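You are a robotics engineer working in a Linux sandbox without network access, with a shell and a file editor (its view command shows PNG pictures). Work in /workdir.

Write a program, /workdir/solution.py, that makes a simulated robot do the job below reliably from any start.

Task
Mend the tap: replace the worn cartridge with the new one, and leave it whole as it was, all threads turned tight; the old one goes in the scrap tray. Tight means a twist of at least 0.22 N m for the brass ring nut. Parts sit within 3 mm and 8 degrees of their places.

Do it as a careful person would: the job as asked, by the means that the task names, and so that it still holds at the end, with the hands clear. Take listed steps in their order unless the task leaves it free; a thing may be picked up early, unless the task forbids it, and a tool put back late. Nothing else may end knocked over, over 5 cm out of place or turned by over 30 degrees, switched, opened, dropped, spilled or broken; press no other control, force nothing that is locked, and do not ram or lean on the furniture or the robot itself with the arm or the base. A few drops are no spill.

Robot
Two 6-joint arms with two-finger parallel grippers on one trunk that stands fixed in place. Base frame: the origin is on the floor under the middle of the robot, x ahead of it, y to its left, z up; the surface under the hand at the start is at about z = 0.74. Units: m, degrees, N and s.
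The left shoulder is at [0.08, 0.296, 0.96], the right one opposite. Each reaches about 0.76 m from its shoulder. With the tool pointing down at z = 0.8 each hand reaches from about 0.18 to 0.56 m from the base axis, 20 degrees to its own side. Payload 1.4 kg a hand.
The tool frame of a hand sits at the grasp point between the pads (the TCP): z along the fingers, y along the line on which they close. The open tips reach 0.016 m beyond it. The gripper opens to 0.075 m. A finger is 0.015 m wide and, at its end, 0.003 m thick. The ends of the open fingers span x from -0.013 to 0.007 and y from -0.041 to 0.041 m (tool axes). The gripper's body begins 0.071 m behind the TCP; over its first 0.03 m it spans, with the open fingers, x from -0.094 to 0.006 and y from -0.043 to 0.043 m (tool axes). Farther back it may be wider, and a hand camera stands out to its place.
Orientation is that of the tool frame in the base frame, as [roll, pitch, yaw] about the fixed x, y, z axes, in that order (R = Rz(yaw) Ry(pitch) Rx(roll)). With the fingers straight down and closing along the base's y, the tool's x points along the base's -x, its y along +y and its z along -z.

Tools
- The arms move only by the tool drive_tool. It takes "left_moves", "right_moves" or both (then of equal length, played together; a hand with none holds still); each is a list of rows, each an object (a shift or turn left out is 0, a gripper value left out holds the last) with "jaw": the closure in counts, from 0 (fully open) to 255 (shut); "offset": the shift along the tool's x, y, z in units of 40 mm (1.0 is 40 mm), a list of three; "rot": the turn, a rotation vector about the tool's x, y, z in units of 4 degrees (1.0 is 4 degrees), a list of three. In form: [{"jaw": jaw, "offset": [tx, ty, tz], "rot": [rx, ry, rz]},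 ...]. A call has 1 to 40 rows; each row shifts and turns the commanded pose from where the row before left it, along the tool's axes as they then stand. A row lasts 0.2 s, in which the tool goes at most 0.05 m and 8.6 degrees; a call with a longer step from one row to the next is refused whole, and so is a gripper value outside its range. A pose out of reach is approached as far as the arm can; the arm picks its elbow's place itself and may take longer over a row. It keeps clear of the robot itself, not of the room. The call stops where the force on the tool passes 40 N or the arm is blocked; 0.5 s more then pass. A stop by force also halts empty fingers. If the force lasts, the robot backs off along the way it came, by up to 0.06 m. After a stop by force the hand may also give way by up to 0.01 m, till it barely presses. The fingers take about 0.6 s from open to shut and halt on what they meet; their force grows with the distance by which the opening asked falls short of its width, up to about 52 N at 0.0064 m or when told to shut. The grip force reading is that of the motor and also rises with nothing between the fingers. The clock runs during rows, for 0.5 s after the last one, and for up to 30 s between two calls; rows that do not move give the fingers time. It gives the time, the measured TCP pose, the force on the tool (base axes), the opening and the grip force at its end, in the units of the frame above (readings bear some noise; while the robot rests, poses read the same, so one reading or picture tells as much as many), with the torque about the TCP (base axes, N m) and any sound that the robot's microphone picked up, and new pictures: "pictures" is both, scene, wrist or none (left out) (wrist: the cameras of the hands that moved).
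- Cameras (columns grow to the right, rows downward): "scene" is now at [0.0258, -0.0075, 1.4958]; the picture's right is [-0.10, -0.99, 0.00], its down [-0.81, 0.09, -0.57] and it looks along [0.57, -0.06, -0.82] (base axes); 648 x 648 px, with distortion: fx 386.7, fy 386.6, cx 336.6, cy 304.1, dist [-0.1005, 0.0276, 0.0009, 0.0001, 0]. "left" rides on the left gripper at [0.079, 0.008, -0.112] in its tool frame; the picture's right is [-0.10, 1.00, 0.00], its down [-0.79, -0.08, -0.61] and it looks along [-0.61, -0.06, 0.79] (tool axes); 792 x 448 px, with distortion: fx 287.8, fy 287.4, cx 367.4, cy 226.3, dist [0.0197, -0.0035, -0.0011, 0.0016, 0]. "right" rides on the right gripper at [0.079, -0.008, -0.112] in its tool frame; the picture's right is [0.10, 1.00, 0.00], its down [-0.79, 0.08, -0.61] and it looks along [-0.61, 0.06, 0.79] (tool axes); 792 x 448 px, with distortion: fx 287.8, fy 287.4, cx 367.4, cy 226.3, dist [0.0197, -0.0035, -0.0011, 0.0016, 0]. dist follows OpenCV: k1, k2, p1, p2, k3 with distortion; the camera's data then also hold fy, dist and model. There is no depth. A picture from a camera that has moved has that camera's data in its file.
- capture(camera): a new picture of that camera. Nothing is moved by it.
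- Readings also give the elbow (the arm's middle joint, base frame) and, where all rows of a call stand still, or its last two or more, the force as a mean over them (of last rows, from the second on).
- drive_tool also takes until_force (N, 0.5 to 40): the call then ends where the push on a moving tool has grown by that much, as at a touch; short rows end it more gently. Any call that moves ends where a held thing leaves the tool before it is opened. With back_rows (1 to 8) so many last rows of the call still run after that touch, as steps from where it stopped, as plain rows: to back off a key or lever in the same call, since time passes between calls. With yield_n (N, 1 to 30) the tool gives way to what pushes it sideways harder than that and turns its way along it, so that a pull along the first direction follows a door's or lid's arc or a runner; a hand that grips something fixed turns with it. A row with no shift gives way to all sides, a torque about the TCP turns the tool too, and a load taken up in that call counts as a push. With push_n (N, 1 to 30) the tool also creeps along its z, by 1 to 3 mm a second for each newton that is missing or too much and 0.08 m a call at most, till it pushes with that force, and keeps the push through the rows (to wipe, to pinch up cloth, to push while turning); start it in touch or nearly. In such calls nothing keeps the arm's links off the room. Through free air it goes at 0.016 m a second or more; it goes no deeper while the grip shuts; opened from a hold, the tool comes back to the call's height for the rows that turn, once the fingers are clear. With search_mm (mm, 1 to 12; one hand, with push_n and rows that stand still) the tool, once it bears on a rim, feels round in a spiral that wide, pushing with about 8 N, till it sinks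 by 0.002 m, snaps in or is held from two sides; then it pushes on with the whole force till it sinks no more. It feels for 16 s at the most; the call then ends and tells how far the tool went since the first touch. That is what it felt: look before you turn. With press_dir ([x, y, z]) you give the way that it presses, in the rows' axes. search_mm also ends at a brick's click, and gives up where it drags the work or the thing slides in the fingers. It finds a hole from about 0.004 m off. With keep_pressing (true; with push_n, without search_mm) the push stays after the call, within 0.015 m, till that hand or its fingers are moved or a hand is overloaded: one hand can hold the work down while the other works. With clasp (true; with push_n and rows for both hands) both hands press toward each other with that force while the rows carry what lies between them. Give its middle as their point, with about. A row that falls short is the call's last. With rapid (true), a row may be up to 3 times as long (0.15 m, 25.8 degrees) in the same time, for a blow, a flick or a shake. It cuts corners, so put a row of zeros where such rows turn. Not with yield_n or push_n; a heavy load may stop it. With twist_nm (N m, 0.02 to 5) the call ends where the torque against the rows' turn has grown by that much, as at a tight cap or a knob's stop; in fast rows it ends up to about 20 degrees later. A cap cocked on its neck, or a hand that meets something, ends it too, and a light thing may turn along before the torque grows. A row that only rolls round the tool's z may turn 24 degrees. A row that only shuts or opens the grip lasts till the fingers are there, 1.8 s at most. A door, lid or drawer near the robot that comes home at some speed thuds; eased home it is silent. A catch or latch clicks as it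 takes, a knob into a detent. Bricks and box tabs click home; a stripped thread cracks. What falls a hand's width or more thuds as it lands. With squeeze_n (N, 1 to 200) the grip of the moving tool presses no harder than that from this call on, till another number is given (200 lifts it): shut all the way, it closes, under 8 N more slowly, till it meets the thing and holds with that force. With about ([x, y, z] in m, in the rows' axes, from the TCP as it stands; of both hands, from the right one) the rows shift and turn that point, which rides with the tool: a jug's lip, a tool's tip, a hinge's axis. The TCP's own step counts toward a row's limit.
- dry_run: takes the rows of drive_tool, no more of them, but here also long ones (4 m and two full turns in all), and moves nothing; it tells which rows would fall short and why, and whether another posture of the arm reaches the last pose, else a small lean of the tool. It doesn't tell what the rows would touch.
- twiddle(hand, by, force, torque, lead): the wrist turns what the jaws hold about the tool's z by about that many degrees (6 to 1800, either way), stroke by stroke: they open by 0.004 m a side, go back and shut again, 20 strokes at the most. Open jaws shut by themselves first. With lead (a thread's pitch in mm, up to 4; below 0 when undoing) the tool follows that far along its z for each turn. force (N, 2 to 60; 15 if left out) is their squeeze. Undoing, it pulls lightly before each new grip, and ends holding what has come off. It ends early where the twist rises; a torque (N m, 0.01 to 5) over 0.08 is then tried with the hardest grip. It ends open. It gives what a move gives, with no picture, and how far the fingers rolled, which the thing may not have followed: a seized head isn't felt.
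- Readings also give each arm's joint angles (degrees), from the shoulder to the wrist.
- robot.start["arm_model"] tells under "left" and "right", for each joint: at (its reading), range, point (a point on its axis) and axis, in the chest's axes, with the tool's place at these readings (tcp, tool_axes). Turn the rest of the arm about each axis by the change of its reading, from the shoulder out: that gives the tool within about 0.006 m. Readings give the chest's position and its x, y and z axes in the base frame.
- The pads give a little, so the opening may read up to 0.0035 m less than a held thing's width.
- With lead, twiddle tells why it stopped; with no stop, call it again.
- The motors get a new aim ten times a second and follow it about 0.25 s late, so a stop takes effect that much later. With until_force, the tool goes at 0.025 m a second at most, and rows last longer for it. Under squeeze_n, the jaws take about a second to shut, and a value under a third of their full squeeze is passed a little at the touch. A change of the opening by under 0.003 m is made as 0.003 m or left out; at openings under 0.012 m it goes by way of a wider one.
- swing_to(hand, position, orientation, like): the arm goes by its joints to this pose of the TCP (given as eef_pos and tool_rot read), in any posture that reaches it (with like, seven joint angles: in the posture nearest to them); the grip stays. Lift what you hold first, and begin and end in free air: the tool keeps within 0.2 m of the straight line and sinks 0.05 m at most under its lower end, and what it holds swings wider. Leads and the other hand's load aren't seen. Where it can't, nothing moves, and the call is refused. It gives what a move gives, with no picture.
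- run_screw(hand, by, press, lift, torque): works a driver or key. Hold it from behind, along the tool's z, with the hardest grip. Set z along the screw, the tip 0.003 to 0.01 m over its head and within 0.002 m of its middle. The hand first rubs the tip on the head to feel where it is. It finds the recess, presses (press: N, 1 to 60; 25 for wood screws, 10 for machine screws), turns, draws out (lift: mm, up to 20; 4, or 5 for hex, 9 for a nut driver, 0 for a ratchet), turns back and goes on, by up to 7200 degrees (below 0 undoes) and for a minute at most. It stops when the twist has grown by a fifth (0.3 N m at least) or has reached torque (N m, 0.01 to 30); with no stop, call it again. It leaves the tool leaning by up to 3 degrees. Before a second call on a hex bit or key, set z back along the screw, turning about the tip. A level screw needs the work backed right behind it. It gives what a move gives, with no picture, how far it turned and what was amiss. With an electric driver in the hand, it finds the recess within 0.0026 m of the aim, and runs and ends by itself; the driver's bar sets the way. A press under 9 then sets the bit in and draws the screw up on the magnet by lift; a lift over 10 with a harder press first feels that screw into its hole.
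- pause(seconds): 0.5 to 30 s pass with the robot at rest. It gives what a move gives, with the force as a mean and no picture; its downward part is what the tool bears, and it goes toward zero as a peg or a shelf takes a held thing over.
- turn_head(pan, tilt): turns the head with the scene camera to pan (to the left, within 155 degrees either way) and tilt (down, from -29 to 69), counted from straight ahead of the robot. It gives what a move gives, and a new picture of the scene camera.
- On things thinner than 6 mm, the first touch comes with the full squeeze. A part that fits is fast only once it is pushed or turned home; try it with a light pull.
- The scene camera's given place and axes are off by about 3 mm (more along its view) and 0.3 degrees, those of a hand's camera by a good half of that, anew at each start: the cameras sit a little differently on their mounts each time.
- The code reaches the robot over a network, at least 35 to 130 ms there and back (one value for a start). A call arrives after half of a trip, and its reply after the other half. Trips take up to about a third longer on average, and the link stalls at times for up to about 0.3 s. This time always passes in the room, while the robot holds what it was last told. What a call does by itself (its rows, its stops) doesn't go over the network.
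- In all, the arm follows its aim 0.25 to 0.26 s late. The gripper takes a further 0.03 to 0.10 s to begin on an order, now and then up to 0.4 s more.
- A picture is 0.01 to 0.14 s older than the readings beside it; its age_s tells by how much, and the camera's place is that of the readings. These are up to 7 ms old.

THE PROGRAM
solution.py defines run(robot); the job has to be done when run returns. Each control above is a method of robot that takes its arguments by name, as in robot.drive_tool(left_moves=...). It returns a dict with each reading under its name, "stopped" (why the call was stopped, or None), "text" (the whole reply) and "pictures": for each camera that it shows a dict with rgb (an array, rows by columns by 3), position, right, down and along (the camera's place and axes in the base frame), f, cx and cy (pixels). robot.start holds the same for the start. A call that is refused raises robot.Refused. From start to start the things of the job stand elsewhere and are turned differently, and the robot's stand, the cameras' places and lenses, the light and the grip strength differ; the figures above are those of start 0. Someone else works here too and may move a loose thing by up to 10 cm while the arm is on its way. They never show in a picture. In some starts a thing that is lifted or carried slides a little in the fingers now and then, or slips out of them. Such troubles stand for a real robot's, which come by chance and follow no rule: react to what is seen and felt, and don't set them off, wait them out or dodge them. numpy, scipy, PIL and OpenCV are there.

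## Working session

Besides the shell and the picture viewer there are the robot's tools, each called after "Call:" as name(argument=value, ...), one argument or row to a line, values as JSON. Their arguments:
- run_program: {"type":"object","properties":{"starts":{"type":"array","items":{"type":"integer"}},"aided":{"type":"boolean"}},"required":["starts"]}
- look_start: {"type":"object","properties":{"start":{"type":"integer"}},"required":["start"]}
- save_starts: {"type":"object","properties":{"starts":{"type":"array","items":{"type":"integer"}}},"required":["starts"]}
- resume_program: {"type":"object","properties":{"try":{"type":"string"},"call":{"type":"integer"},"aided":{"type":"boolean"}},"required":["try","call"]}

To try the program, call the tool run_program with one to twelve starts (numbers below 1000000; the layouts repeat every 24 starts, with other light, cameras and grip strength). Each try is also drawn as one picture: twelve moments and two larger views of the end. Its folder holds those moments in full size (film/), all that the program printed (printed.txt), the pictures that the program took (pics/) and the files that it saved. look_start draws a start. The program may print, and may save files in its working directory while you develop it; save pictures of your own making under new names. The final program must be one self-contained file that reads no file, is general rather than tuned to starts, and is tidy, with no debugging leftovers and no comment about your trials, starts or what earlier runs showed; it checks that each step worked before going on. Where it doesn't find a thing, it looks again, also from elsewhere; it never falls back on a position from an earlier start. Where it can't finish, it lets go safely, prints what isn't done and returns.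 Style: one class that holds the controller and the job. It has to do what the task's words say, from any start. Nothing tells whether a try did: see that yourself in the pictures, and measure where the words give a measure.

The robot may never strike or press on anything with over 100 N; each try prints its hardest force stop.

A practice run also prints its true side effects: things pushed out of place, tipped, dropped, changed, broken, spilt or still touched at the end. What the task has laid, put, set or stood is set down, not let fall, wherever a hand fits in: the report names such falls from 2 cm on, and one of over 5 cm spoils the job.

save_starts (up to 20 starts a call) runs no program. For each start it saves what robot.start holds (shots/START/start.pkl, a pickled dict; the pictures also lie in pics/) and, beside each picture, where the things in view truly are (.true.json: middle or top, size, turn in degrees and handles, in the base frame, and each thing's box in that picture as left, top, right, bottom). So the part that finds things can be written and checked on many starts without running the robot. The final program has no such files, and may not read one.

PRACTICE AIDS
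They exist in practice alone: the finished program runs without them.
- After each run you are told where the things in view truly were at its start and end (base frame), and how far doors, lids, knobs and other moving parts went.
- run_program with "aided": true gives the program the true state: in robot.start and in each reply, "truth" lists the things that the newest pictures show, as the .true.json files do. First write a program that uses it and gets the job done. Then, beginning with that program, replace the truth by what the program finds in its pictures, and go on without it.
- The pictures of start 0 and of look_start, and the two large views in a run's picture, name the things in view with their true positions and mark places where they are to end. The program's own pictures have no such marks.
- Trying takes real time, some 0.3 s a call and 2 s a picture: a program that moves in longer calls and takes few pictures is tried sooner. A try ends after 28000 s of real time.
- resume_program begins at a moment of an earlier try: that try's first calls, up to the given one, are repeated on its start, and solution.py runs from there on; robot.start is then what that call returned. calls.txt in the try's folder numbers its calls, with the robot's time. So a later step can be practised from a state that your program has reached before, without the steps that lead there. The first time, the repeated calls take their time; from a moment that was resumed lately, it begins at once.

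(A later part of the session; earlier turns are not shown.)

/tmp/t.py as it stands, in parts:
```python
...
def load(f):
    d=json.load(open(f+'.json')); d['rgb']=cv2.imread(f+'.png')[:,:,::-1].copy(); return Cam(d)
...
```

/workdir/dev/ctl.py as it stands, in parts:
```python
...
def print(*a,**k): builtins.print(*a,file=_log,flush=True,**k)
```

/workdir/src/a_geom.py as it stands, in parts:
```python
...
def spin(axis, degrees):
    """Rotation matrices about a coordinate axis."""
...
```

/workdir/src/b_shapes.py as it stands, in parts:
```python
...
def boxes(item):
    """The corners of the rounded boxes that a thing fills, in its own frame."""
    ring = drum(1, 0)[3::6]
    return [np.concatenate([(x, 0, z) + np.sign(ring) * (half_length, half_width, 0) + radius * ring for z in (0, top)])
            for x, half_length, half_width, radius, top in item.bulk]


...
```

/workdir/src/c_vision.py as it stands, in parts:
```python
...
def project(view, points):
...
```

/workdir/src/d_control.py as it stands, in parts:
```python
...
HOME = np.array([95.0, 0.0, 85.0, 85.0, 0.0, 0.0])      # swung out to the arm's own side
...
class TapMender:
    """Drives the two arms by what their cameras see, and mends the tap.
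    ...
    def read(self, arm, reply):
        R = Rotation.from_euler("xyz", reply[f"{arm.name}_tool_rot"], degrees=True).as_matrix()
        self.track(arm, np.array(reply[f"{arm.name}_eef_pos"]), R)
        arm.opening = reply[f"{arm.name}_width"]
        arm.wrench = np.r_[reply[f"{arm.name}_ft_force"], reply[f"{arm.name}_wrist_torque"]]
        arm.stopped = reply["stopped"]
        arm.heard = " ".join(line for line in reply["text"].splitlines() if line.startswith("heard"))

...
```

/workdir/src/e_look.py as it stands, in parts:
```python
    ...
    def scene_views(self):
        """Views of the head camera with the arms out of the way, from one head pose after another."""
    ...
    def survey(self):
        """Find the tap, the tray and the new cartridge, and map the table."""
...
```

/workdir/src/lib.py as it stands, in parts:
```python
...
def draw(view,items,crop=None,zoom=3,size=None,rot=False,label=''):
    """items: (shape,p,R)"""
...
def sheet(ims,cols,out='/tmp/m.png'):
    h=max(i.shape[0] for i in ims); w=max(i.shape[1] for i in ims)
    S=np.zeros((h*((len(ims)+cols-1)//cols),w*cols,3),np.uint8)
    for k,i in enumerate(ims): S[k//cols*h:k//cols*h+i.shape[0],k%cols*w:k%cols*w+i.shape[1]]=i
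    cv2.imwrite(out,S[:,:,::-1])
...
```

```bash
cd /workdir/src; cat e_look.py; cat z_dbg.py; cat lib.py; cat /tmp/t5.py
```

```text
    # ------------------------------------------------------------ looking

    def snap(self, arm):
        """A view from the arm's camera, without the hand itself."""
        picture = self.robot.capture(camera=arm.name)["pictures"][arm.name]
        place, axes = camera_of(picture)
        R = axes @ arm.mount[1].T
        self.track(arm, place - R @ arm.mount[0], R)
        view = make_view(picture, *self.camera(arm))
        p, R = self.tool(arm)
        for points in hand_solids(arm.opening):
            blank(view, p + points @ R.T)
        return view

    def sway(self, arm, p):
        """How a thing at p seems to move in the arm's pictures, per unit of each of the arm's errors."""
        place, axes = self.camera(arm)
        columns = []
        for step in np.diag(ERROR_SPREAD * 1e-3):
            there, turned = self.camera(arm, arm.errors + step)
            back = axes @ turned.T
            columns.append(difference(place + back @ (p - there), back, p, np.eye(3)) / step.sum())
        return np.transpose(columns)

    def learn(self, arm, view, sway, spread, result):
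        """Kalman update of the arm's errors from a fit whose prior covariance was spread."""
        gain = arm.doubt @ sway.T @ np.linalg.inv(spread)
        arm.errors = arm.errors + gain @ result.x
        arm.doubt = arm.doubt - gain @ (spread - result.doubt) @ gain.T
        view.p, view.R = self.camera(arm)

    def sight_tap(self, arm, view):
        """Correct what is known of the arm by the tap's plate, which never moves; tells if it showed."""
        tap = self.tap
        p, R = tap.p, spin(Z, tap.yaw)
        doubt = arm.doubt
        for _ in range(1 if arm.calibrated else 2):
            arm.doubt, sway = doubt, self.sway(arm, p)
            spread = sway @ doubt @ sway.T + model_error(view, tap, p)
            pixels = 3 * np.sqrt(spread[X, X] + spread[Y, Y]) * view.focal[0] / length(p - view.p)
            yaws = [0] if arm.calibrated else np.arange(-12, 13, 4)
            start = difference(*match(view, tap.shape, p, R, yaws, pixels + 6), p, R)
            result = fit(view, tap.shape, p, R, spread, start, reaches_for(pixels / 2))
            if result.hits < 35 or result.share < 0.5 or result.x @ np.linalg.solve(spread, result.x) > 60:
                return False
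            self.learn(arm, view, sway, spread, result)
        arm.calibrated = True
        return True

    def sight_thing(self, view, item, near, radius, arm=None):
        """Find a thing that stands on the table near a place, and note its pose; tells if it showed."""
        free = np.diag([0.02, 0.02, 0, 0, 0, 10]) ** 2
        best = None
        for p in patches(view, item, near, radius):
            size = item.radius * view.focal[0] / length(p - view.p)
            p, R = match(view, item.shape, p, np.eye(3), np.arange(0, item.period or 1, 10), 0.6 * size + 2)
            sway = self.sway(arm, p) if arm else None
            spread = free + model_error(view, item, p) + (sway @ arm.doubt @ sway.T if arm else 1e-8 * np.eye(6))
            result = fit(view, item.shape, p, R, spread, reaches=reaches_for(size / 6))
            score = result.share ** 2 * np.sqrt(result.hits)
            if result.share > (0.55 if arm else 0.35) and result.hits >= size / 2 + 3 and (not best or score > best[0]):
                best = score, nudged(p, R, free @ np.linalg.solve(spread, result.x)), (sway, spread, result)
        if best:
            _, (item.p, R), evidence = best
            item.yaw = bearing(R[:, X])
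            if arm:
                self.learn(arm, view, *evidence)
        return bool(best)

    def sight_held(self, arm, view):
        """Measure how the held part sits in the fingers; tells if it showed."""
        part = arm.part
        place, axes = self.tool(arm)
        p, R = self.held_pose(arm)
        frame = np.kron(np.eye(2), axes)
        spread = frame @ np.diag([3 * MM, 1 * MM, 3 * MM, 0.5, 1.0, 3.0]) ** 2 @ frame.T
        result = fit(view, part.shape, p, R, spread, reaches=reaches_for(8))
        found = result.share > 0.5 and result.hits >= 15
        if found:
            p, R = nudged(p, R, result.x)
            arm.hold = axes.T @ (p - place), axes.T @ R
        for box in boxes(part):
            blank(view, p + box @ R.T)
        return found

    def look(self, arm):
        """Take a picture near the tap; tells if both the plate and any held part showed."""
        view = self.snap(arm)
        held = not arm.part or self.sight_held(arm, view)
        return self.sight_tap(arm, view) and held

    def go_to_see(self, arm, target, distance, turn=0.0):
        """Bring a place into the clear part of the arm's picture, the hand turned so far on the wrist."""
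        distances = distance + np.arange(0, 0.21, 0.04)[:, None, None]
        R = pointing(HEADINGS, TILTS)
        p = target - apply(R, arm.mount[0] + distances[..., None] * (spin(Y, -19) @ UP))
        q = self.joints(arm, p, R)
        room = self.clearance(self.hand_points(arm, OPEN), p, R)
        costs = (5 * distances + 0.02 * TILTS + 0.02 * abs(wrap(HEADINGS - q[..., 0] - turn))
                 + IMPOSSIBLE * ((slack(q) < 1) | (room < 0.045)))
        if costs.min() > IMPOSSIBLE:
            return False
        self.travel(arm, q[np.unravel_index(np.argmin(costs), costs.shape)])
        return True

    def calibrate(self, arm, views):
        """Learn the arm's errors from so many views of the tap's plate."""
        for turn in (0, -55, 55, -25, 25):
            if views and self.go_to_see(arm, self.tap.p, 0.32, turn):
                views -= self.sight_tap(arm, self.snap(arm))
        return views == 0

    # ------------------------------------------------------------ the survey

    def scene_views(self):
        """Views of the head camera with the arms out of the way, from one head pose after another."""
        for arm in self.arms:
            self.go_home(arm)
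        pan = self.robot.start["head pan, tilt"][0]
        for turn, tilt in ((0, 54), (-35, 50), (35, 50), (-70, 45), (70, 45), (0, 68), (0, 35)):
            view = make_view(self.robot.turn_head(pan=float(np.clip(pan + turn, -150, 150)), tilt=tilt)["pictures"]["scene"])
            blank(view, self.platform.p + boxes(self.platform)[0][8:], margin=8)
            for arm in self.arms:
                for link in arm_solids(arm.base, arm.motor):
                    blank(view, link)
            yield view

    def sight_spout(self, view):
        """The plate looks alike from both ends; the spout tells which is its front."""
        shown = [sample(tone(view, "not table"), project(view, self.tap.p + SPOUT @ spin(Z, self.tap.yaw + turn).T)).mean()
                 for turn in (0, 180)]
        self.tap.yaw += 180 * np.argmax(shown)
        return max(shown) > min(shown) + 0.3

    def survey(self):
        """Find the tap, the tray and the new cartridge, and map the table."""
        missing = [self.tap, self.tray, self.new]
        mapped = None
        for view in self.scene_views():
            for item in list(missing):
                found = self.sight_thing(view, item, np.array([0.3, 0, TABLE]), 0.75)
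                if found and (item is not self.tap or self.sight_spout(view)):
                    missing = [other for other in missing if other is not item]
                    mapped = view if item is self.tap else mapped
            if not missing:
                break
        if missing:
            raise RuntimeError(f"the {missing[0].name} is nowhere to be seen")
        for part in (self.lever, self.dome, self.nut, self.worn):
            self.note_seated(part)
        self.map_table(mapped)
        self.main = min(self.arms, key=lambda arm: length((self.tap.p - arm.base)[:2]))

    def map_table(self, view):
        """Note the free spots on the table, and as clutter whatever else stands on it."""
        step = 5 * MM
        grid = table_grid(self.tap.p, 0.8, step)
        pixels = project(view, grid)
        bare = ndimage.binary_closing(sample(tone(view, "table"), pixels) > 0.5, iterations=2)
        labels, _ = ndimage.label(bare)
        bare = labels == np.argmax(np.bincount(labels[bare]))
        self.spots = grid[::3, ::3][ndimage.distance_transform_edt(bare)[::3, ::3] * step > 0.05]
        for item in (self.tap, self.tray, *self.parts):
            for box in boxes(item):
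                blank(view, item.p + box @ spin(Z, item.yaw).T, margin=6)
        top = cv2.fillConvexPoly(np.zeros(bare.shape, np.uint8), cv2.convexHull(np.argwhere(bare)[:, ::-1].astype(np.int32)), 1)
        unknown = ndimage.binary_erosion(top, iterations=3) & ~bare & (sample(view.open, pixels) > 0)
        labels, count = ndimage.label(ndimage.binary_opening(unknown))
        for label in range(1, count + 1):
            points = grid[labels == label][:, :2]
            middle, size, yaw = cv2.minAreaRect(points.astype(np.float32))
            away = length(points - view.p[:2])
            height = (view.p[Z] - TABLE) * (1 - away.min() / away.max())    # at most, by what it hides
            item = thing("clutter", [], 0, 0, [(0, size[0] / 2 / MM, size[1] / 2 / MM, 4, 1.3 * height / MM)])
            item.p, item.yaw = np.r_[middle, TABLE], yaw
            self.clutter.append(item)


# ======== development wrapper ========
import pickle, time, traceback, os, builtins, copy
np.set_printoptions(precision=1, suppress=True, linewidth=220)
_log = open('log.txt', 'w')
def log(*a):
    s=' '.join(map(str,a))
    import re
    s=re.sub(r' +',' ',s).replace('[ ','[').replace(' ]',']')
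    _log.write('  '*D.depth+s+'\n'); _log.flush()
D = Record(depth=0, calls=0, t=0, truth=[], pics=0, looks=[], job=None, fits=[], moves=[])
class Proxy:
    def __init__(s, r): s.r=r; s.start=r.start
    def __getattr__(s, n):
        f=getattr(s.r,n)
        if not callable(f) or isinstance(f,type): return f
        def g(**k):
            o=f(**k); D.calls+=1; D.t=o.get('time_s',D.t)
            if o.get('pictures'): D.truth=o.get('truth',[]); D.pics+=1
            ex=[l for l in o['text'].split('\n') if l and not l.startswith(('time_s','left_','right_','chest','head','taken')) and 'stops so far' not in l]
            if ex: log('!!',D.calls,[e[:150] for e in ex])
            return o
        return g
TN={'lever':'tap lever','dome':'chrome dome','ring nut':'brass ring nut','worn cartridge':'worn cartridge','new cartridge':'new cartridge','scrap tray':'scrap tray','tap':'chrome dome'}
def truth(item):
    L=[t for t in D.truth if t['name']==TN.get(item.name) and 'centre' in t]
    if not L: return None
    t=L[0]; p=np.array(t['centre']); yaw=t['yaw']; p[2]=t['foot_top_z'][0]
    if item.name=='lever': p=p-spin(Z,yaw)@[0.0325,0,0]
    if 'cartridge' in item.name: yaw-=90; p=p-spin(Z,yaw)@[0.001,0,0]
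    if item.name=='tap': p[2]=TABLE
    return p,yaw,t.get('tilt')
def cmp(item,p,R):
    t=truth(item)
    if t is None: return ''
    off=getattr(D,'off',np.zeros(3))
    return f'ERR {(p-off-t[0])*1e3} yaw {wrap(bearing(R[:,0])-t[1]) if item.period else 0:.1f} tilt {np.degrees(np.arccos(min(R[2,2],1))):.1f}/{t[2]}'
def state(job,arm):
    p,R=job.tool(arm); o=job.tap.p if job.tap.p is not None else 0
    lead=np.degrees(job.jacobian(arm).T@-arm.wrench/STIFFNESS)
    return f'#{D.calls} t{D.t} {arm.name[0]} p{(p-o)*1e3} h{job.heading(arm):.0f} tl{-np.degrees(np.arcsin(R[2,0])):.1f},{np.degrees(np.arcsin(R[2,1])):.1f} w{arm.opening*1e3:.1f} F{arm.wrench[:3]} Tz{arm.wrench[5]:.2f} lead{arm.aim-arm.motor} d{lead-(arm.aim-arm.motor)}'
def nm(a): return a.name if isinstance(a,Record) and hasattr(a,'name') else (f'{a:.3g}' if isinstance(a,float) else '' if isinstance(a,(np.ndarray,Record)) or callable(a) or isinstance(a,list) else str(a))
_fit=fit
def fit(*a,**k):
    r=_fit(*a,**k); D.fits.append(r); return r
def hook(name,enter):
    f=getattr(TapMender,name)
    def g(self,*a,**k):
        head=name+'('+','.join(x for x in map(nm,a) if x)+')'
        if name in ('take_off','scrap','put_on') and D.depth==0:
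            r=self.robot; self.robot=None; pickle.dump((self.__dict__,getattr(D,'off',0)),open(f'state_{D.calls}.pkl','wb')); self.robot=r
        if enter: log('>',head,f'#{D.calls} t{D.t}'); D.depth+=1
        arm=next((x for x in a if isinstance(x,Record) and hasattr(x,'aim')),self.main)
        if name.startswith('sight_') and name!='sight_spout':
            D.fits=[]; item=a[1] if name=='sight_thing' else None
            if name=='sight_thing' and len(a)<5: arm=None
            D.looks.append(dict(kind=name,pic=D.pics,arm=copy.deepcopy(arm),item=copy.deepcopy(item),tap=copy.deepcopy(self.tap),truth=D.truth,args=a[2:4] if item else None,off=getattr(D,'off',0)))
        try: r=f(self,*a,**k)
        finally:
            if enter: D.depth-=1
        fs=[(x.hits,round(float(x.share),2)) for x in D.fits]
        if name=='sight_tap': log(head,'pic',D.pics,r,fs,'x',D.fits[-1].x*[1e3,1e3,1e3,1,1,1],'p',(self.tool(arm)[0]-self.tap.p)*1e3, *(['off',arm.errors[OFFSETS],'t',arm.errors[SHIFT]*1e3,'m',arm.errors[MOUNT]*[1e3,1e3,1e3,1,1,1]] if D.pics%10==0 or D.pics<6 else []))
        elif name=='sight_thing':
            it=a[1]
            if it.name=='tap' and r and truth(it): D.off=it.p-truth(it)[0]
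            log(head,'pic',D.pics,r,fs,*([(it.p-self.tap.p)*1e3,f'{it.yaw:.0f}',cmp(it,it.p,spin(Z,it.yaw))] if r else []))
        elif name=='sight_held':
            D.held=arm if r else None
            log(head,'pic',D.pics,r,fs,'hold',arm.hold[0]*1e3,'x',D.fits[-1].x*[1e3,1e3,1e3,1,1,1],cmp(arm.part,*self.held_pose(arm)))
        elif name=='look':
            if arm.part: log(' held at',(self.held_pose(arm)[0]-self.tap.p)*1e3,cmp(arm.part,*self.held_pose(arm)))
        elif not enter: log(head,'' if r is None else r,state(self,arm))
        return r
    setattr(TapMender,name,g)
for n in ('take_off','scrap','put_on','pick','park','offer','align','set_down','find','calibrate'): hook(n,True)
for n in ('travel','settle','sink','push','grasp','release','wind','rise','sight_tap','sight_thing','sight_held','look','is_bare'): hook(n,False)
_send=TapMender.send
def send(self,arm,aims,*a,**k):
    q0=arm.motor; n=len(aims)
    try: _send(self,arm,aims,*a,**k)
    finally: D.moves.append((D.calls,arm.name,q0,arm.motor,arm.aim,arm.wrench,n,bool(arm.stopped),arm.part.name if arm.part else None))
TapMender.send=send
RESUME=None
def run(robot):
    if RESUME:
        job=TapMender.__new__(TapMender); job.__dict__,D.off=pickle.load(open(RESUME[0],'rb')); job.robot=Proxy(robot); D.calls=int(RESUME[0].split('_')[-1][:-4])
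        job.robot.start=dict(pickle.load(open('/workdir/shots/%d/start.pkl'%RESUME[2],'rb')))
        steps=job.steps; job.steps=lambda: steps()[RESUME[1]:]; job.survey=lambda: None
        cal=job.calibrate; job.calibrate=lambda arm,n: True if n>1 else cal(arm,n)
    else: job=TapMender(Proxy(robot))
    try: job.mend()
    except Exception: log(traceback.format_exc()); print('FAILED',traceback.format_exc()[-300:])
    pickle.dump((D.looks,D.moves),open('looks.pkl','wb'))
import pickle, json, glob, time, os
for f in ('a_geom','b_shapes','c_vision'): exec(open(f'/workdir/src/{f}.py').read())
np.set_printoptions(precision=2,suppress=True,linewidth=200)
def loadpic(f):
    d=json.load(open(f+'.json')); d['rgb']=cv2.imread(f+'.png')[:,:,::-1].copy(); return d
def draw(view,items,crop=None,zoom=3,size=None,rot=False,label=''):
    """items: (shape,p,R)"""
    im=view.rgb.astype(np.uint8).copy(); H,W=im.shape[:2]
    edge=cv2.morphologyEx(view.open,cv2.MORPH_GRADIENT,np.ones((2,2),np.uint8))>0
    im[edge]=(im[edge]*0.5+np.array([128,0,128])*0.9).astype(np.uint8)
    if crop is None: x0,y0,x1,y1=0,0,W,H
    else:
        c,h=crop; x0,y0=int(c[0]-h),int(c[1]-h); x1,y1=x0+2*int(h),y0+2*int(h)
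    if size: zoom=size/(x1-x0)
    M=np.array([[zoom,0,-(x0-0.5)*zoom-0.5],[0,zoom,-(y0-0.5)*zoom-0.5]])
    im=cv2.warpAffine(im,M,(int(round((x1-x0)*zoom)),int(round((y1-y0)*zoom))),flags=cv2.INTER_CUBIC)
    f=lambda u: tuple(np.rint((M[:,:2]@u+M[:,2])*16).astype(int))
    for shape,p,R in items:
        for pc in outline(view,shape,p,R):
            off,ok=find_edges(view,pc,2)
            for u,n,o,k in zip(pc.pixels,pc.normals,off,ok):
                cv2.circle(im,f(u),20,(0,255,255) if k and abs(o)<1.2 else (255,60,60),-1,cv2.LINE_AA,4)
    if rot: im=im[::-1,::-1].copy()
    if label: cv2.putText(im,label,(3,12),0,0.42,(255,255,0),1)
    return im
def sheet(ims,cols,out='/tmp/m.png'):
    h=max(i.shape[0] for i in ims); w=max(i.shape[1] for i in ims)
    S=np.zeros((h*((len(ims)+cols-1)//cols),w*cols,3),np.uint8)
    for k,i in enumerate(ims): S[k//cols*h:k//cols*h+i.shape[0],k%cols*w:k%cols*w+i.shape[1]]=i
    cv2.imwrite(out,S[:,:,::-1])
def tr(o,name):
    L=[t for t in o['truth'] if name in t['name'] and ('centre' in t or 'top' in t)]
    return (np.array(L[0].get('centre',L[0].get('top'))),L[0]['yaw']) if L else None
exec(open('/workdir/src/lib.py').read())
exec(''.join(open(f'/workdir/src/{f}.py').read() for f in ('d_control','e_look','f_job')))
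ims=[]
for i in range(24):
    o=pickle.load(open(glob.glob(f'/workdir/runs/02[01]_start{i}/survey.pkl')[0],'rb'))
    rb=Record(start=pickle.load(open(f'/workdir/shots/{i}/start.pkl','rb')),turn_head=lambda **k:o)
    J=TapMender(rb)
    for a in J.arms: a.q=a.motor=HOME*[a.side,1,1,1,1,1]
    t0=time.time(); J.survey(); a=J.main
    out=[i,a.name,f'{wrap(J.tap.yaw):.0f}',len(J.spots),len(J.clutter),f'{time.time()-t0:.1f}s']
    for p in J.parts:
        c=J.tap_costs(p); out+=[p.name[:4],'%d,%d'%J.cheapest(c),f'{c.min():.1f}']
    for b in J.arms:
        c=J.grip_costs(b,J.new,J.new.p); out+=['| new','%d,%d'%J.cheapest(c),f'{c.min():.1f}']
        c=J.grip_costs(b,J.worn,J.tray.p+0.004*UP); out+=['tray','%d,%d'%J.cheapest(c),f'{c.min():.1f}']
    print(*out)
    if i in (0,5,9,15,8,19):
        v=next(J.scene_views()); im=draw(v,[],size=490); z=490/648
        for u in project(v,J.spots): cv2.circle(im,tuple((u*z).astype(int)),0,(255,255,255))
        for c in J.clutter:
            cv2.polylines(im,[cv2.convexHull((project(v,c.p+boxes(c)[0]@spin(Z,c.yaw).T)*z).astype(np.int32))],True,(255,255,0))
        ims.append(im)
sheet(ims,3)
```

```bash
cd /workdir/src; cat f_job.py
```

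```text
    # ------------------------------------------------------------ picking and placing

    def seat(self, part):
        """Where a part's foot is on the tap, and the bearing of its lever arm or key there."""
        return self.tap.p + part.seat * UP, self.tap.yaw + (0 if part is self.lever else KEY_SLOT)

    def note_seated(self, part):
        part.p, part.yaw = self.seat(part)
        part.where = "tap"

    def tool_for(self, arm, foot, R):
        """The tool pose that gives the held part this pose."""
        axes = R @ arm.hold[1].T
        return foot - axes @ arm.hold[0], axes

    def grasp(self, arm, part):
        """Shut the fingers on a part at its noted pose, and check that they hold it."""
        self.send(arm, [], opening=0, rest=1)
        if abs(arm.opening - part.width) > 3.5 * MM:
            self.send(arm, [], opening=self.gape(part))
            raise RuntimeError(f"the fingers missed the {part.name}")
        p, R = self.tool(arm)
        arm.part, arm.hold = part, (R.T @ (part.p - p) * [1, 0, 1], R.T @ spin(Z, part.yaw))
        part.where = "hand"

    def release(self, arm, where):
        part = arm.part
        self.relax(arm)
        part.p, R = self.held_pose(arm)
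        part.yaw, part.where, arm.part = bearing(R[:, X]), where, None
        self.send(arm, [], opening=self.gape(part))
        if where == "tap":
            self.note_seated(part)
        else:
            part.p[Z] = TABLE

    def lose(self, arm):
        part = arm.part
        part.p, part.where, arm.part = np.r_[self.held_pose(arm)[0][:2], TABLE], "table", None
        raise RuntimeError(f"the {part.name} slipped out of the fingers")

    def find(self, arm, item):
        """Find a thing again from where the hand is, else from elsewhere, else with the head camera."""
        def seen(radius):
            view = self.snap(arm)
            if arm.part:
                self.sight_held(arm, view)
            return self.sight_thing(view, item, item.p, radius, arm)

        if seen(0.13):
            return
        for turn in (0, 60, -60):
            if self.go_to_see(arm, item.p, 0.3, turn) and seen(0.22):
                return
        if not any(self.sight_thing(view, item, self.tap.p, 0.8) for view in self.scene_views()):
            raise RuntimeError(f"the {item.name} is nowhere to be seen")

    def hover(self, arm, foot, part, heading, tilt, height=0.075, opening=None):
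        """Travel to where the hand is above the pose in which it holds a part standing at foot."""
        self.travel(arm, self.reach(arm, foot + (part.grip + height) * UP, pointing(heading, tilt)), opening)

    def pick(self, arm, part, onward):
        """Take a part from the table; onward() gives the cost of each grip for what is to follow.

        Tells whether it was taken, which it isn't if, seen from near by, no grip suits.
        """
        for _ in range(4):
            costs = self.grip_costs(arm, part, part.p) + onward()
            if costs.min() > IMPOSSIBLE:
                return False
            heading, tilt = self.cheapest(costs)
            p, R = self.tool(arm)
            above = length((p - part.p)[:2]) < 0.025 and length(to_vector(R @ pointing(heading, tilt).T)) < 30
            if above and _:
                break
            self.hover(arm, part.p, part, heading, tilt, opening=self.gape(part))
            self.find(arm, part)
        R = pointing(heading, tilt)
        grip = lambda: part.p + part.grip * UP - 1.5 * MM * R[:, X]
        self.settle(arm, grip() + (part.bulk[:, 4].max() - part.grip + 0.025) * UP, R, 3 * MM)
        expected = part.p
        if not self.sight_thing(self.snap(arm), part, part.p, 0.03, arm) or length(part.p - expected) > 0.01:
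            self.rise(arm, 0.11)
            raise RuntimeError(f"the {part.name} is no longer where it was")
        self.settle(arm, grip(), R, 1.5 * MM)
        self.sight_thing(self.snap(arm), part, part.p, 0.015, arm)
        self.settle(arm, grip(), R)
        try:
            self.grasp(arm, part)
        finally:
            self.rise(arm, part.grip + 0.075)
        self.sight_held(arm, self.snap(arm))
        return True

    def hold_costs(self, arm, foot):
        """How awkward it is to stand the held part at a place, for every heading; and its poses there."""
        upright = arm.hold[1][:, Z]
        tilt = np.degrees(np.arctan2(-upright[X], -upright[Z]))
        costs = self.grip_costs(arm, arm.part, foot)[:, np.argmin(abs(TILTS - tilt))]
        return costs, HEADINGS[:, 0] + bearing(pointing(0, tilt) @ arm.hold[1][:, X])

    def set_down(self, arm, foot, yaw, where="table"):
        """Lower the held part until what is beneath bears it, let go and lift the hand."""
        p, R = self.tool_for(arm, foot, spin(Z, yaw))
        self.settle(arm, p + 6 * MM * UP, R, 2 * MM, tries=3)
        if self.sink(arm, p - 20 * MM * UP, R):
            raise RuntimeError(f"nothing bears the {arm.part.name}")
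        height = arm.part.grip + 0.075
        self.release(arm, where)
        self.rise(arm, height)

    def is_bare(self, arm, spot):
        view = self.snap(arm)
        self.sight_held(arm, view)
        pixels = project(view, table_grid(spot, 0.04, 4 * MM))
        return sample(tone(view, "not table"), pixels).mean() < 0.06

    def park(self, arm, taker, facing=None):
        """Stand the held part on a free spot that suits the arm which will take it from there.

        With facing, the part's key is to point that way from the taker's line of reach.
        """
        for _ in range(5):
            spots = self.spots[self.distance(self.spots) > 0.06]
            reach = {a.name: length((spots - a.base)[:, :2]) for a in self.arms}
            effort = (abs(reach[arm.name] - 0.36) + abs(reach[taker.name] - 0.36)
                      + 3 * np.maximum(0.10 - self.distance(spots), 0))
            if taker is arm:
                effort += 0.7 * length(spots - self.tap.p) + 0.5 * np.maximum(0.6 - np.max(list(reach.values()), 0), 0)
            choices = []
            for index in np.argsort(effort)[:90:6]:
                costs, yaws = self.hold_costs(arm, spots[index])
                if facing is not None:
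                    costs = costs + 0.03 * np.maximum(abs(wrap(yaws - bearing(spots[index] - taker.base) - facing)) - 20, 0)
                choices.append((costs.min() + 5 * effort[index], index, yaws[costs.argmin()]))
            cost, index, yaw = min(choices)
            spot = spots[index]
            self.travel(arm, self.reach(arm, *self.tool_for(arm, spot + 0.075 * UP, spin(Z, yaw))))
            if self.is_bare(arm, spot):
                return self.set_down(arm, spot, yaw)
            self.spots = self.spots[length(self.spots - spot) > 0.05]
        raise RuntimeError(f"there is no free spot for the {arm.part.name}")

    def use(self, arm):
        """Get the other arm out of the way, and let this one learn its errors if it hasn't yet."""
        for other in self.arms:
            if other is not arm:
                self.go_home(other)
        if not arm.calibrated:
            self.calibrate(arm, 1)

    def fetch(self, part, takers, onward, facing=None):
        """Have one of these arms hold a part with a grip that suits onward(arm).

        Where none can, the part is first moved to a handier spot, by whichever arm gets at it.
        """
        for _ in range(5):
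            best = lambda arm: (self.grip_costs(arm, part, part.p) + onward(arm)).min()
            taker = min(takers, key=best)
            if best(taker) < IMPOSSIBLE:
                self.use(taker)
                if self.pick(taker, part, lambda: onward(taker)):
                    return taker
                continue
            taker = min(takers, key=lambda arm: onward(arm).min())
            mover = min(self.arms, key=lambda arm: self.grip_costs(arm, part, part.p).min() + 2 * (arm is not taker))
            self.use(mover)
            if self.pick(mover, part, lambda: self.turning_costs(mover, part, facing)):
                self.park(mover, taker, facing)
        raise RuntimeError(f"no grip suits the {part.name}")

    def turning_costs(self, arm, part, facing):
        """What each grip costs for standing a part down again with its key facing a given way."""
        if facing is None:
            return 0
        roll = abs(wrap(HEADINGS - part.yaw + facing))
        return 0.02 * np.maximum(roll - 70, 0) + 1.0 * (abs(np.sin(np.radians(HEADINGS - part.yaw))) > 0.8)

    # ------------------------------------------------------------ work on the tap

    def tap_costs(self, part):
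        """What each grip costs for taking a part off the tap or putting it on, as it will point there."""
        foot, yaw = self.seat(part)
        costs = self.grip_costs(self.main, part, foot, lift=part.clear - part.seat)
        turn = np.radians(HEADINGS - yaw)
        if part is self.lever:
            return costs + IMPOSSIBLE * ((abs(np.sin(turn)) > 0.6) | (np.cos(turn) < 0)) + abs(np.sin(turn))
        if part is self.new:
            return costs + IMPOSSIBLE * (np.cos(turn) > -0.7) + abs(np.sin(turn))
        if part is self.nut:
            ahead = abs(wrap(HEADINGS[:, 0] - bearing(foot - self.main.base))) < 90
            return costs + self.grip_costs(self.main, part, foot, lift=6 * MM)[ahead].max(0)
        return costs

    def onward_to_tap(self, part):
        """The same costs, counted by the grip on the part as it stands on the table."""
        costs = self.tap_costs(part)
        if not part.period:
            return costs.min(0)
        return np.roll(costs, round(wrap(part.yaw - self.seat(part)[1]) / 10), axis=0)

    def go_over_tap(self, p, R, opening=None):
        """Travel to a pose from which the tap is worked on, and look."""
        arm = self.main
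        self.travel(arm, self.reach(arm, p, R), opening)
        self.look(arm)

    def servo(self, p, R, tolerance=1 * MM):
        """Bring the open hand to a pose at the tap, checking by the plate."""
        for _ in range(3):
            self.settle(self.main, p, R, tolerance)
            if self.look(self.main) and length(self.tool(self.main)[0] - p) < 1.5 * tolerance:
                return
        if length(self.tool(self.main)[0] - p) > 5 * MM:
            raise RuntimeError("the hand can't be brought to the tap")

    def pull_off(self, part):
        """Take hold of a push-fitted part and pull, harder and harder, till it comes off."""
        arm = self.main
        R = pointing(*self.cheapest(self.tap_costs(part)))
        p = part.p + part.grip * UP - 1.5 * MM * R[:, X]
        self.go_over_tap(self.tap.p + (part.clear + 0.03) * UP, R, self.gape(part))
        self.servo(p, R)
        self.grasp(arm, part)
        self.look(arm)
        for newtons in (8, 12, 15, 18, 21, 24, 27, 31, 35, 39):
            self.push(arm, -newtons)
            if self.tool(arm)[0][Z] > p[Z] + 12 * MM:
                return self.lift_clear(p, R)
        self.release(arm, "tap")
        raise RuntimeError(f"the {part.name} doesn't come off")

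    def lift_clear(self, p, R):
        arm = self.main
        self.relax(arm)
        self.glide(arm, p + (arm.part.clear - arm.part.seat + 8 * MM) * UP, R, stride=0.012)
        self.look(arm)

    def nut_pose(self, heading, tilt):
        R = pointing(heading, tilt)
        height = self.nut.seat + THREAD_PITCH * self.nut_undone / 360
        return self.tap.p + (height + self.nut.grip) * UP - 1.5 * MM * R[:, X], R

    def wind(self, start, end, tilt, turn=7.8, **options):
        """Turn the hand about the tap's axis from one heading to another."""
        arm = self.main
        path = [arm.q] + [self.reach(arm, *self.nut_pose(heading, tilt)) for heading in np.linspace(start, end, 30)[1:]]
        self.follow(arm, self.paced(arm, np.array(path), 0.01, turn), free=not arm.part, **options)

    def heading(self, arm):
        """The hand's heading, counted within half a turn of the arm's swing."""
        return arm.q[0] + wrap(bearing(self.tool(arm)[1][:, Y]) - 90 - arm.q[0])

    def stroke_ends(self):
        swing = bearing(self.tap.p - self.main.base)
        return swing - 95, swing + 95

    def grip_nut(self, heading, tilt):
        arm, nut = self.main, self.nut
        self.wind(self.heading(arm), heading, tilt)
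        p, R = self.nut_pose(heading, tilt)
        self.look(arm)
        self.settle(arm, p, R, 1.5 * MM, tries=3)
        nut.p = self.tap.p + (p[Z] - TABLE - nut.grip) * UP
        self.grasp(arm, nut)

    def unscrew(self):
        """Undo the ring nut stroke by stroke, till a light pull lifts it."""
        arm = self.main
        heading, tilt = self.cheapest(self.tap_costs(self.nut))
        low, high = self.stroke_ends()
        p, R = self.nut_pose(low, tilt)
        self.go_over_tap(p + 0.06 * UP, R, OPEN)
        self.servo(p, R, 2 * MM)
        for _ in range(12):
            self.grip_nut(low, tilt)
            self.wind(low, high, tilt)
            self.nut_undone = min(self.nut_undone + self.heading(arm) - low, THREAD_LENGTH)
            if self.nut_undone > THREAD_LENGTH / 2:
                height = self.tool(arm)[0][Z]
                self.push(arm, -7)
                if self.tool(arm)[0][Z] > height + 4 * MM:
                    self.nut_undone = THREAD_LENGTH
                    return self.lift_clear(*self.nut_pose(high, tilt))
            self.release(arm, "tap")
        raise RuntimeError("the ring nut doesn't come off")

    def align(self, foot, R):
        """Bring the held part to a pose over the tap, by pictures of it and the plate together."""
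        arm = self.main
        for _ in range(4):
            self.settle(arm, *self.tool_for(arm, foot, R), 0.7 * MM, tries=4)
            seen = self.look(arm)
            if seen and length((self.held_pose(arm)[0] - foot) * [1, 1, 0.3]) < 0.9 * MM:
                return
        if not seen:
            raise RuntimeError(f"the {arm.part.name} can't be seen in the fingers")

    def offer(self, part, depth):
        """Lower the held part onto the tap till its foot is at this height, feeling round if it stalls.

        Returns the tool's pose for the part on its seat.
        """
        arm = self.main
        foot, yaw = self.seat(part)
        if not part.period:
            costs, yaws = self.hold_costs(arm, foot + (part.clear - part.seat - 0.03) * UP)
            aside = abs(wrap(HEADINGS[:, 0] - self.stroke_ends()[1])) if part is self.nut else 0
            yaw = yaws[np.argmin(costs + 0.02 * aside)]
        self.go_over_tap(*self.tool_for(arm, self.tap.p + (part.clear + 0.015) * UP, spin(Z, yaw)))
        self.settle(arm, *self.tool_for(arm, self.tap.p + part.clear * UP, spin(Z, yaw)), 2 * MM)
        for ahead, aside, twist in ((0, 0, 0), (0, 0, 0), (1.5, 0, 4), (-1.5, 0, -4), (0, 1.5, 0), (0, -1.5, 0), (3, 0, 8), (-3, 0, -8)):
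            place = self.tap.p + spin(Z, self.heading(arm)) @ [ahead * MM, aside * MM, 0]
            R = spin(Z, yaw + twist)
            self.align(place + (part.rim + 5 * MM) * UP, R)
            if self.sink(arm, *self.tool_for(arm, place + depth * UP, R)):
                return self.tool_for(arm, place + part.seat * UP, R)
            self.relax(arm)
        self.lift_clear(*self.tool_for(arm, foot, spin(Z, yaw)))
        raise RuntimeError(f"the {part.name} doesn't go on")

    def push_on(self, part):
        """Fit the held part and press it home."""
        arm = self.main
        p, R = self.offer(part, part.seat + 8 * MM)
        self.sink(arm, p, R)
        snapped = False
        for newtons in (10, 15, 19, 23, 27):
            self.push(arm, newtons)
            snapped = "snap" in arm.heard
            if snapped:
                break
        self.relax(arm)
        self.look(arm)
        proud = self.held_pose(arm)[0][Z] - self.seat(part)[0][Z]
        self.release(arm, "tap")
        self.rise(arm, part.clear + 0.03)
        if not snapped and (part is not self.new or proud > 2 * MM):
            raise RuntimeError(f"the {part.name} isn't home")

    def screw_on(self):
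        """Start the held ring nut on its thread and turn it down till it is tight."""
        arm, nut = self.main, self.nut
        self.nut_undone = THREAD_LENGTH
        p, R = self.offer(nut, nut.seat + 7 * MM)
        self.sink(arm, p, R)
        tilt = np.degrees(np.arcsin(R[Z, X]) * -1)
        low, high = self.stroke_ends()
        for stroke in range(12):
            if stroke:
                self.grip_nut(high, tilt)
            start = self.heading(arm)
            self.wind(start, low, tilt, 7.8 if self.nut_undone > 350 else 4.5, twist_nm=0.25)
            self.nut_undone = max(self.nut_undone - (start - self.heading(arm)), 0)
            for _ in range(12):
                if arm.wrench[5] > TIGHT or not (arm.stopped or arm.wrench[5] > 0.2):
                    break
                self.send(arm, [arm.aim + [0, 0, 0, 0, 0, 1.2]], rest=2)
            tight = arm.wrench[5] > TIGHT
            self.release(arm, "tap")
            if tight:
                self.look(arm)
                return self.rise(arm, nut.clear + 0.03)
        raise RuntimeError("the ring nut doesn't get tight")

    # ------------------------------------------------------------ the job

    def take_off(self, part):
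        arm = self.main
        if part.where == "tap":
            self.unscrew() if part is self.nut else self.pull_off(part)
        if part.where == "hand" and part is not self.worn:
            self.park(arm, arm)

    def scrap(self, part):
        """Stand a part in the tray, passing it to the other arm by way of the table if need be."""
        onward = lambda arm: self.grip_costs(arm, part, self.tray.p + self.tray.floor * UP).min(0)
        arm = next((arm for arm in self.arms if arm.part is part), None) or self.fetch(part, self.arms, onward)
        for look in range(4):
            floor = self.tray.p + self.tray.floor * UP
            costs, yaws = self.hold_costs(arm, floor)
            if costs.min() > IMPOSSIBLE:
                self.park(arm, min(self.arms, key=lambda arm: onward(arm).min()))
                return self.scrap(part)
            yaw = yaws[costs.argmin()]
            if look and length((self.held_pose(arm)[0] - floor)[:2]) < 0.03:
                return self.set_down(arm, floor, yaw, "tray")
            self.travel(arm, self.reach(arm, *self.tool_for(arm, floor + 0.09 * UP, spin(Z, yaw))))
            self.find(arm, self.tray)
        raise RuntimeError("the hand doesn't get over the tray")

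    def put_on(self, part):
        if part.where == "table":
            self.fetch(part, [self.main], lambda arm: self.onward_to_tap(part),
                       {self.new.name: 180, self.lever.name: 0}.get(part.name))
        self.screw_on() if part is self.nut else self.push_on(part)

    def steps(self):
        steps = [(f"taking the {part.name} off", self.take_off, part) for part in (self.lever, self.dome, self.nut, self.worn)]
        steps += [("scrapping the worn cartridge", self.scrap, self.worn)]
        return steps + [(f"fitting the {part.name}", self.put_on, part) for part in (self.new, self.nut, self.dome, self.lever)]

    def mend(self):
        self.survey()
        if not self.calibrate(self.main, 3):
            raise RuntimeError("the tap doesn't show in the hand's camera")
        for name, step, part in self.steps():
            step(part)
        for arm in self.arms:
            self.go_home(arm)


def run(robot):
    TapMender(robot).mend()
```

```bash
cd /workdir; cat > /tmp/t6.py <<'EOF'
exec(open('/workdir/src/lib.py').read())
exec(''.join(open(f'/workdir/src/{f}.py').read() for f in ('d_control','e_look','f_job')))
ims=[]
for i in (15,9,17,7):
    o=pickle.load(open(glob.glob(f'/workdir/runs/02[01]_start{i}/survey.pkl')[0],'rb'))
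    rb=Record(start=pickle.load(open(f'/workdir/shots/{i}/start.pkl','rb')),turn_head=lambda **k:o)
    J=TapMender(rb)
    for a in J.arms: a.q=a.motor=HOME*[a.side,1,1,1,1,1]
    try: J.survey()
    except Exception as e: print(i,e, J.tap.p, J.tap.yaw)
    v=next(J.scene_views()); im=draw(v,[],size=648); z=1
    for u in project(v,J.spots): cv2.circle(im,tuple((u*z).astype(int)),0,(255,255,255))
    for c in J.clutter:
        cv2.polylines(im,[cv2.convexHull((project(v,c.p+boxes(c)[0]@spin(Z,c.yaw).T)*z).astype(np.int32))],True,(255,255,0))
    ims.append(im)
sheet(ims,2)
EOF
python3 /tmp/t6.py
```

```text
15 the tap is nowhere to be seen None 0.0
```

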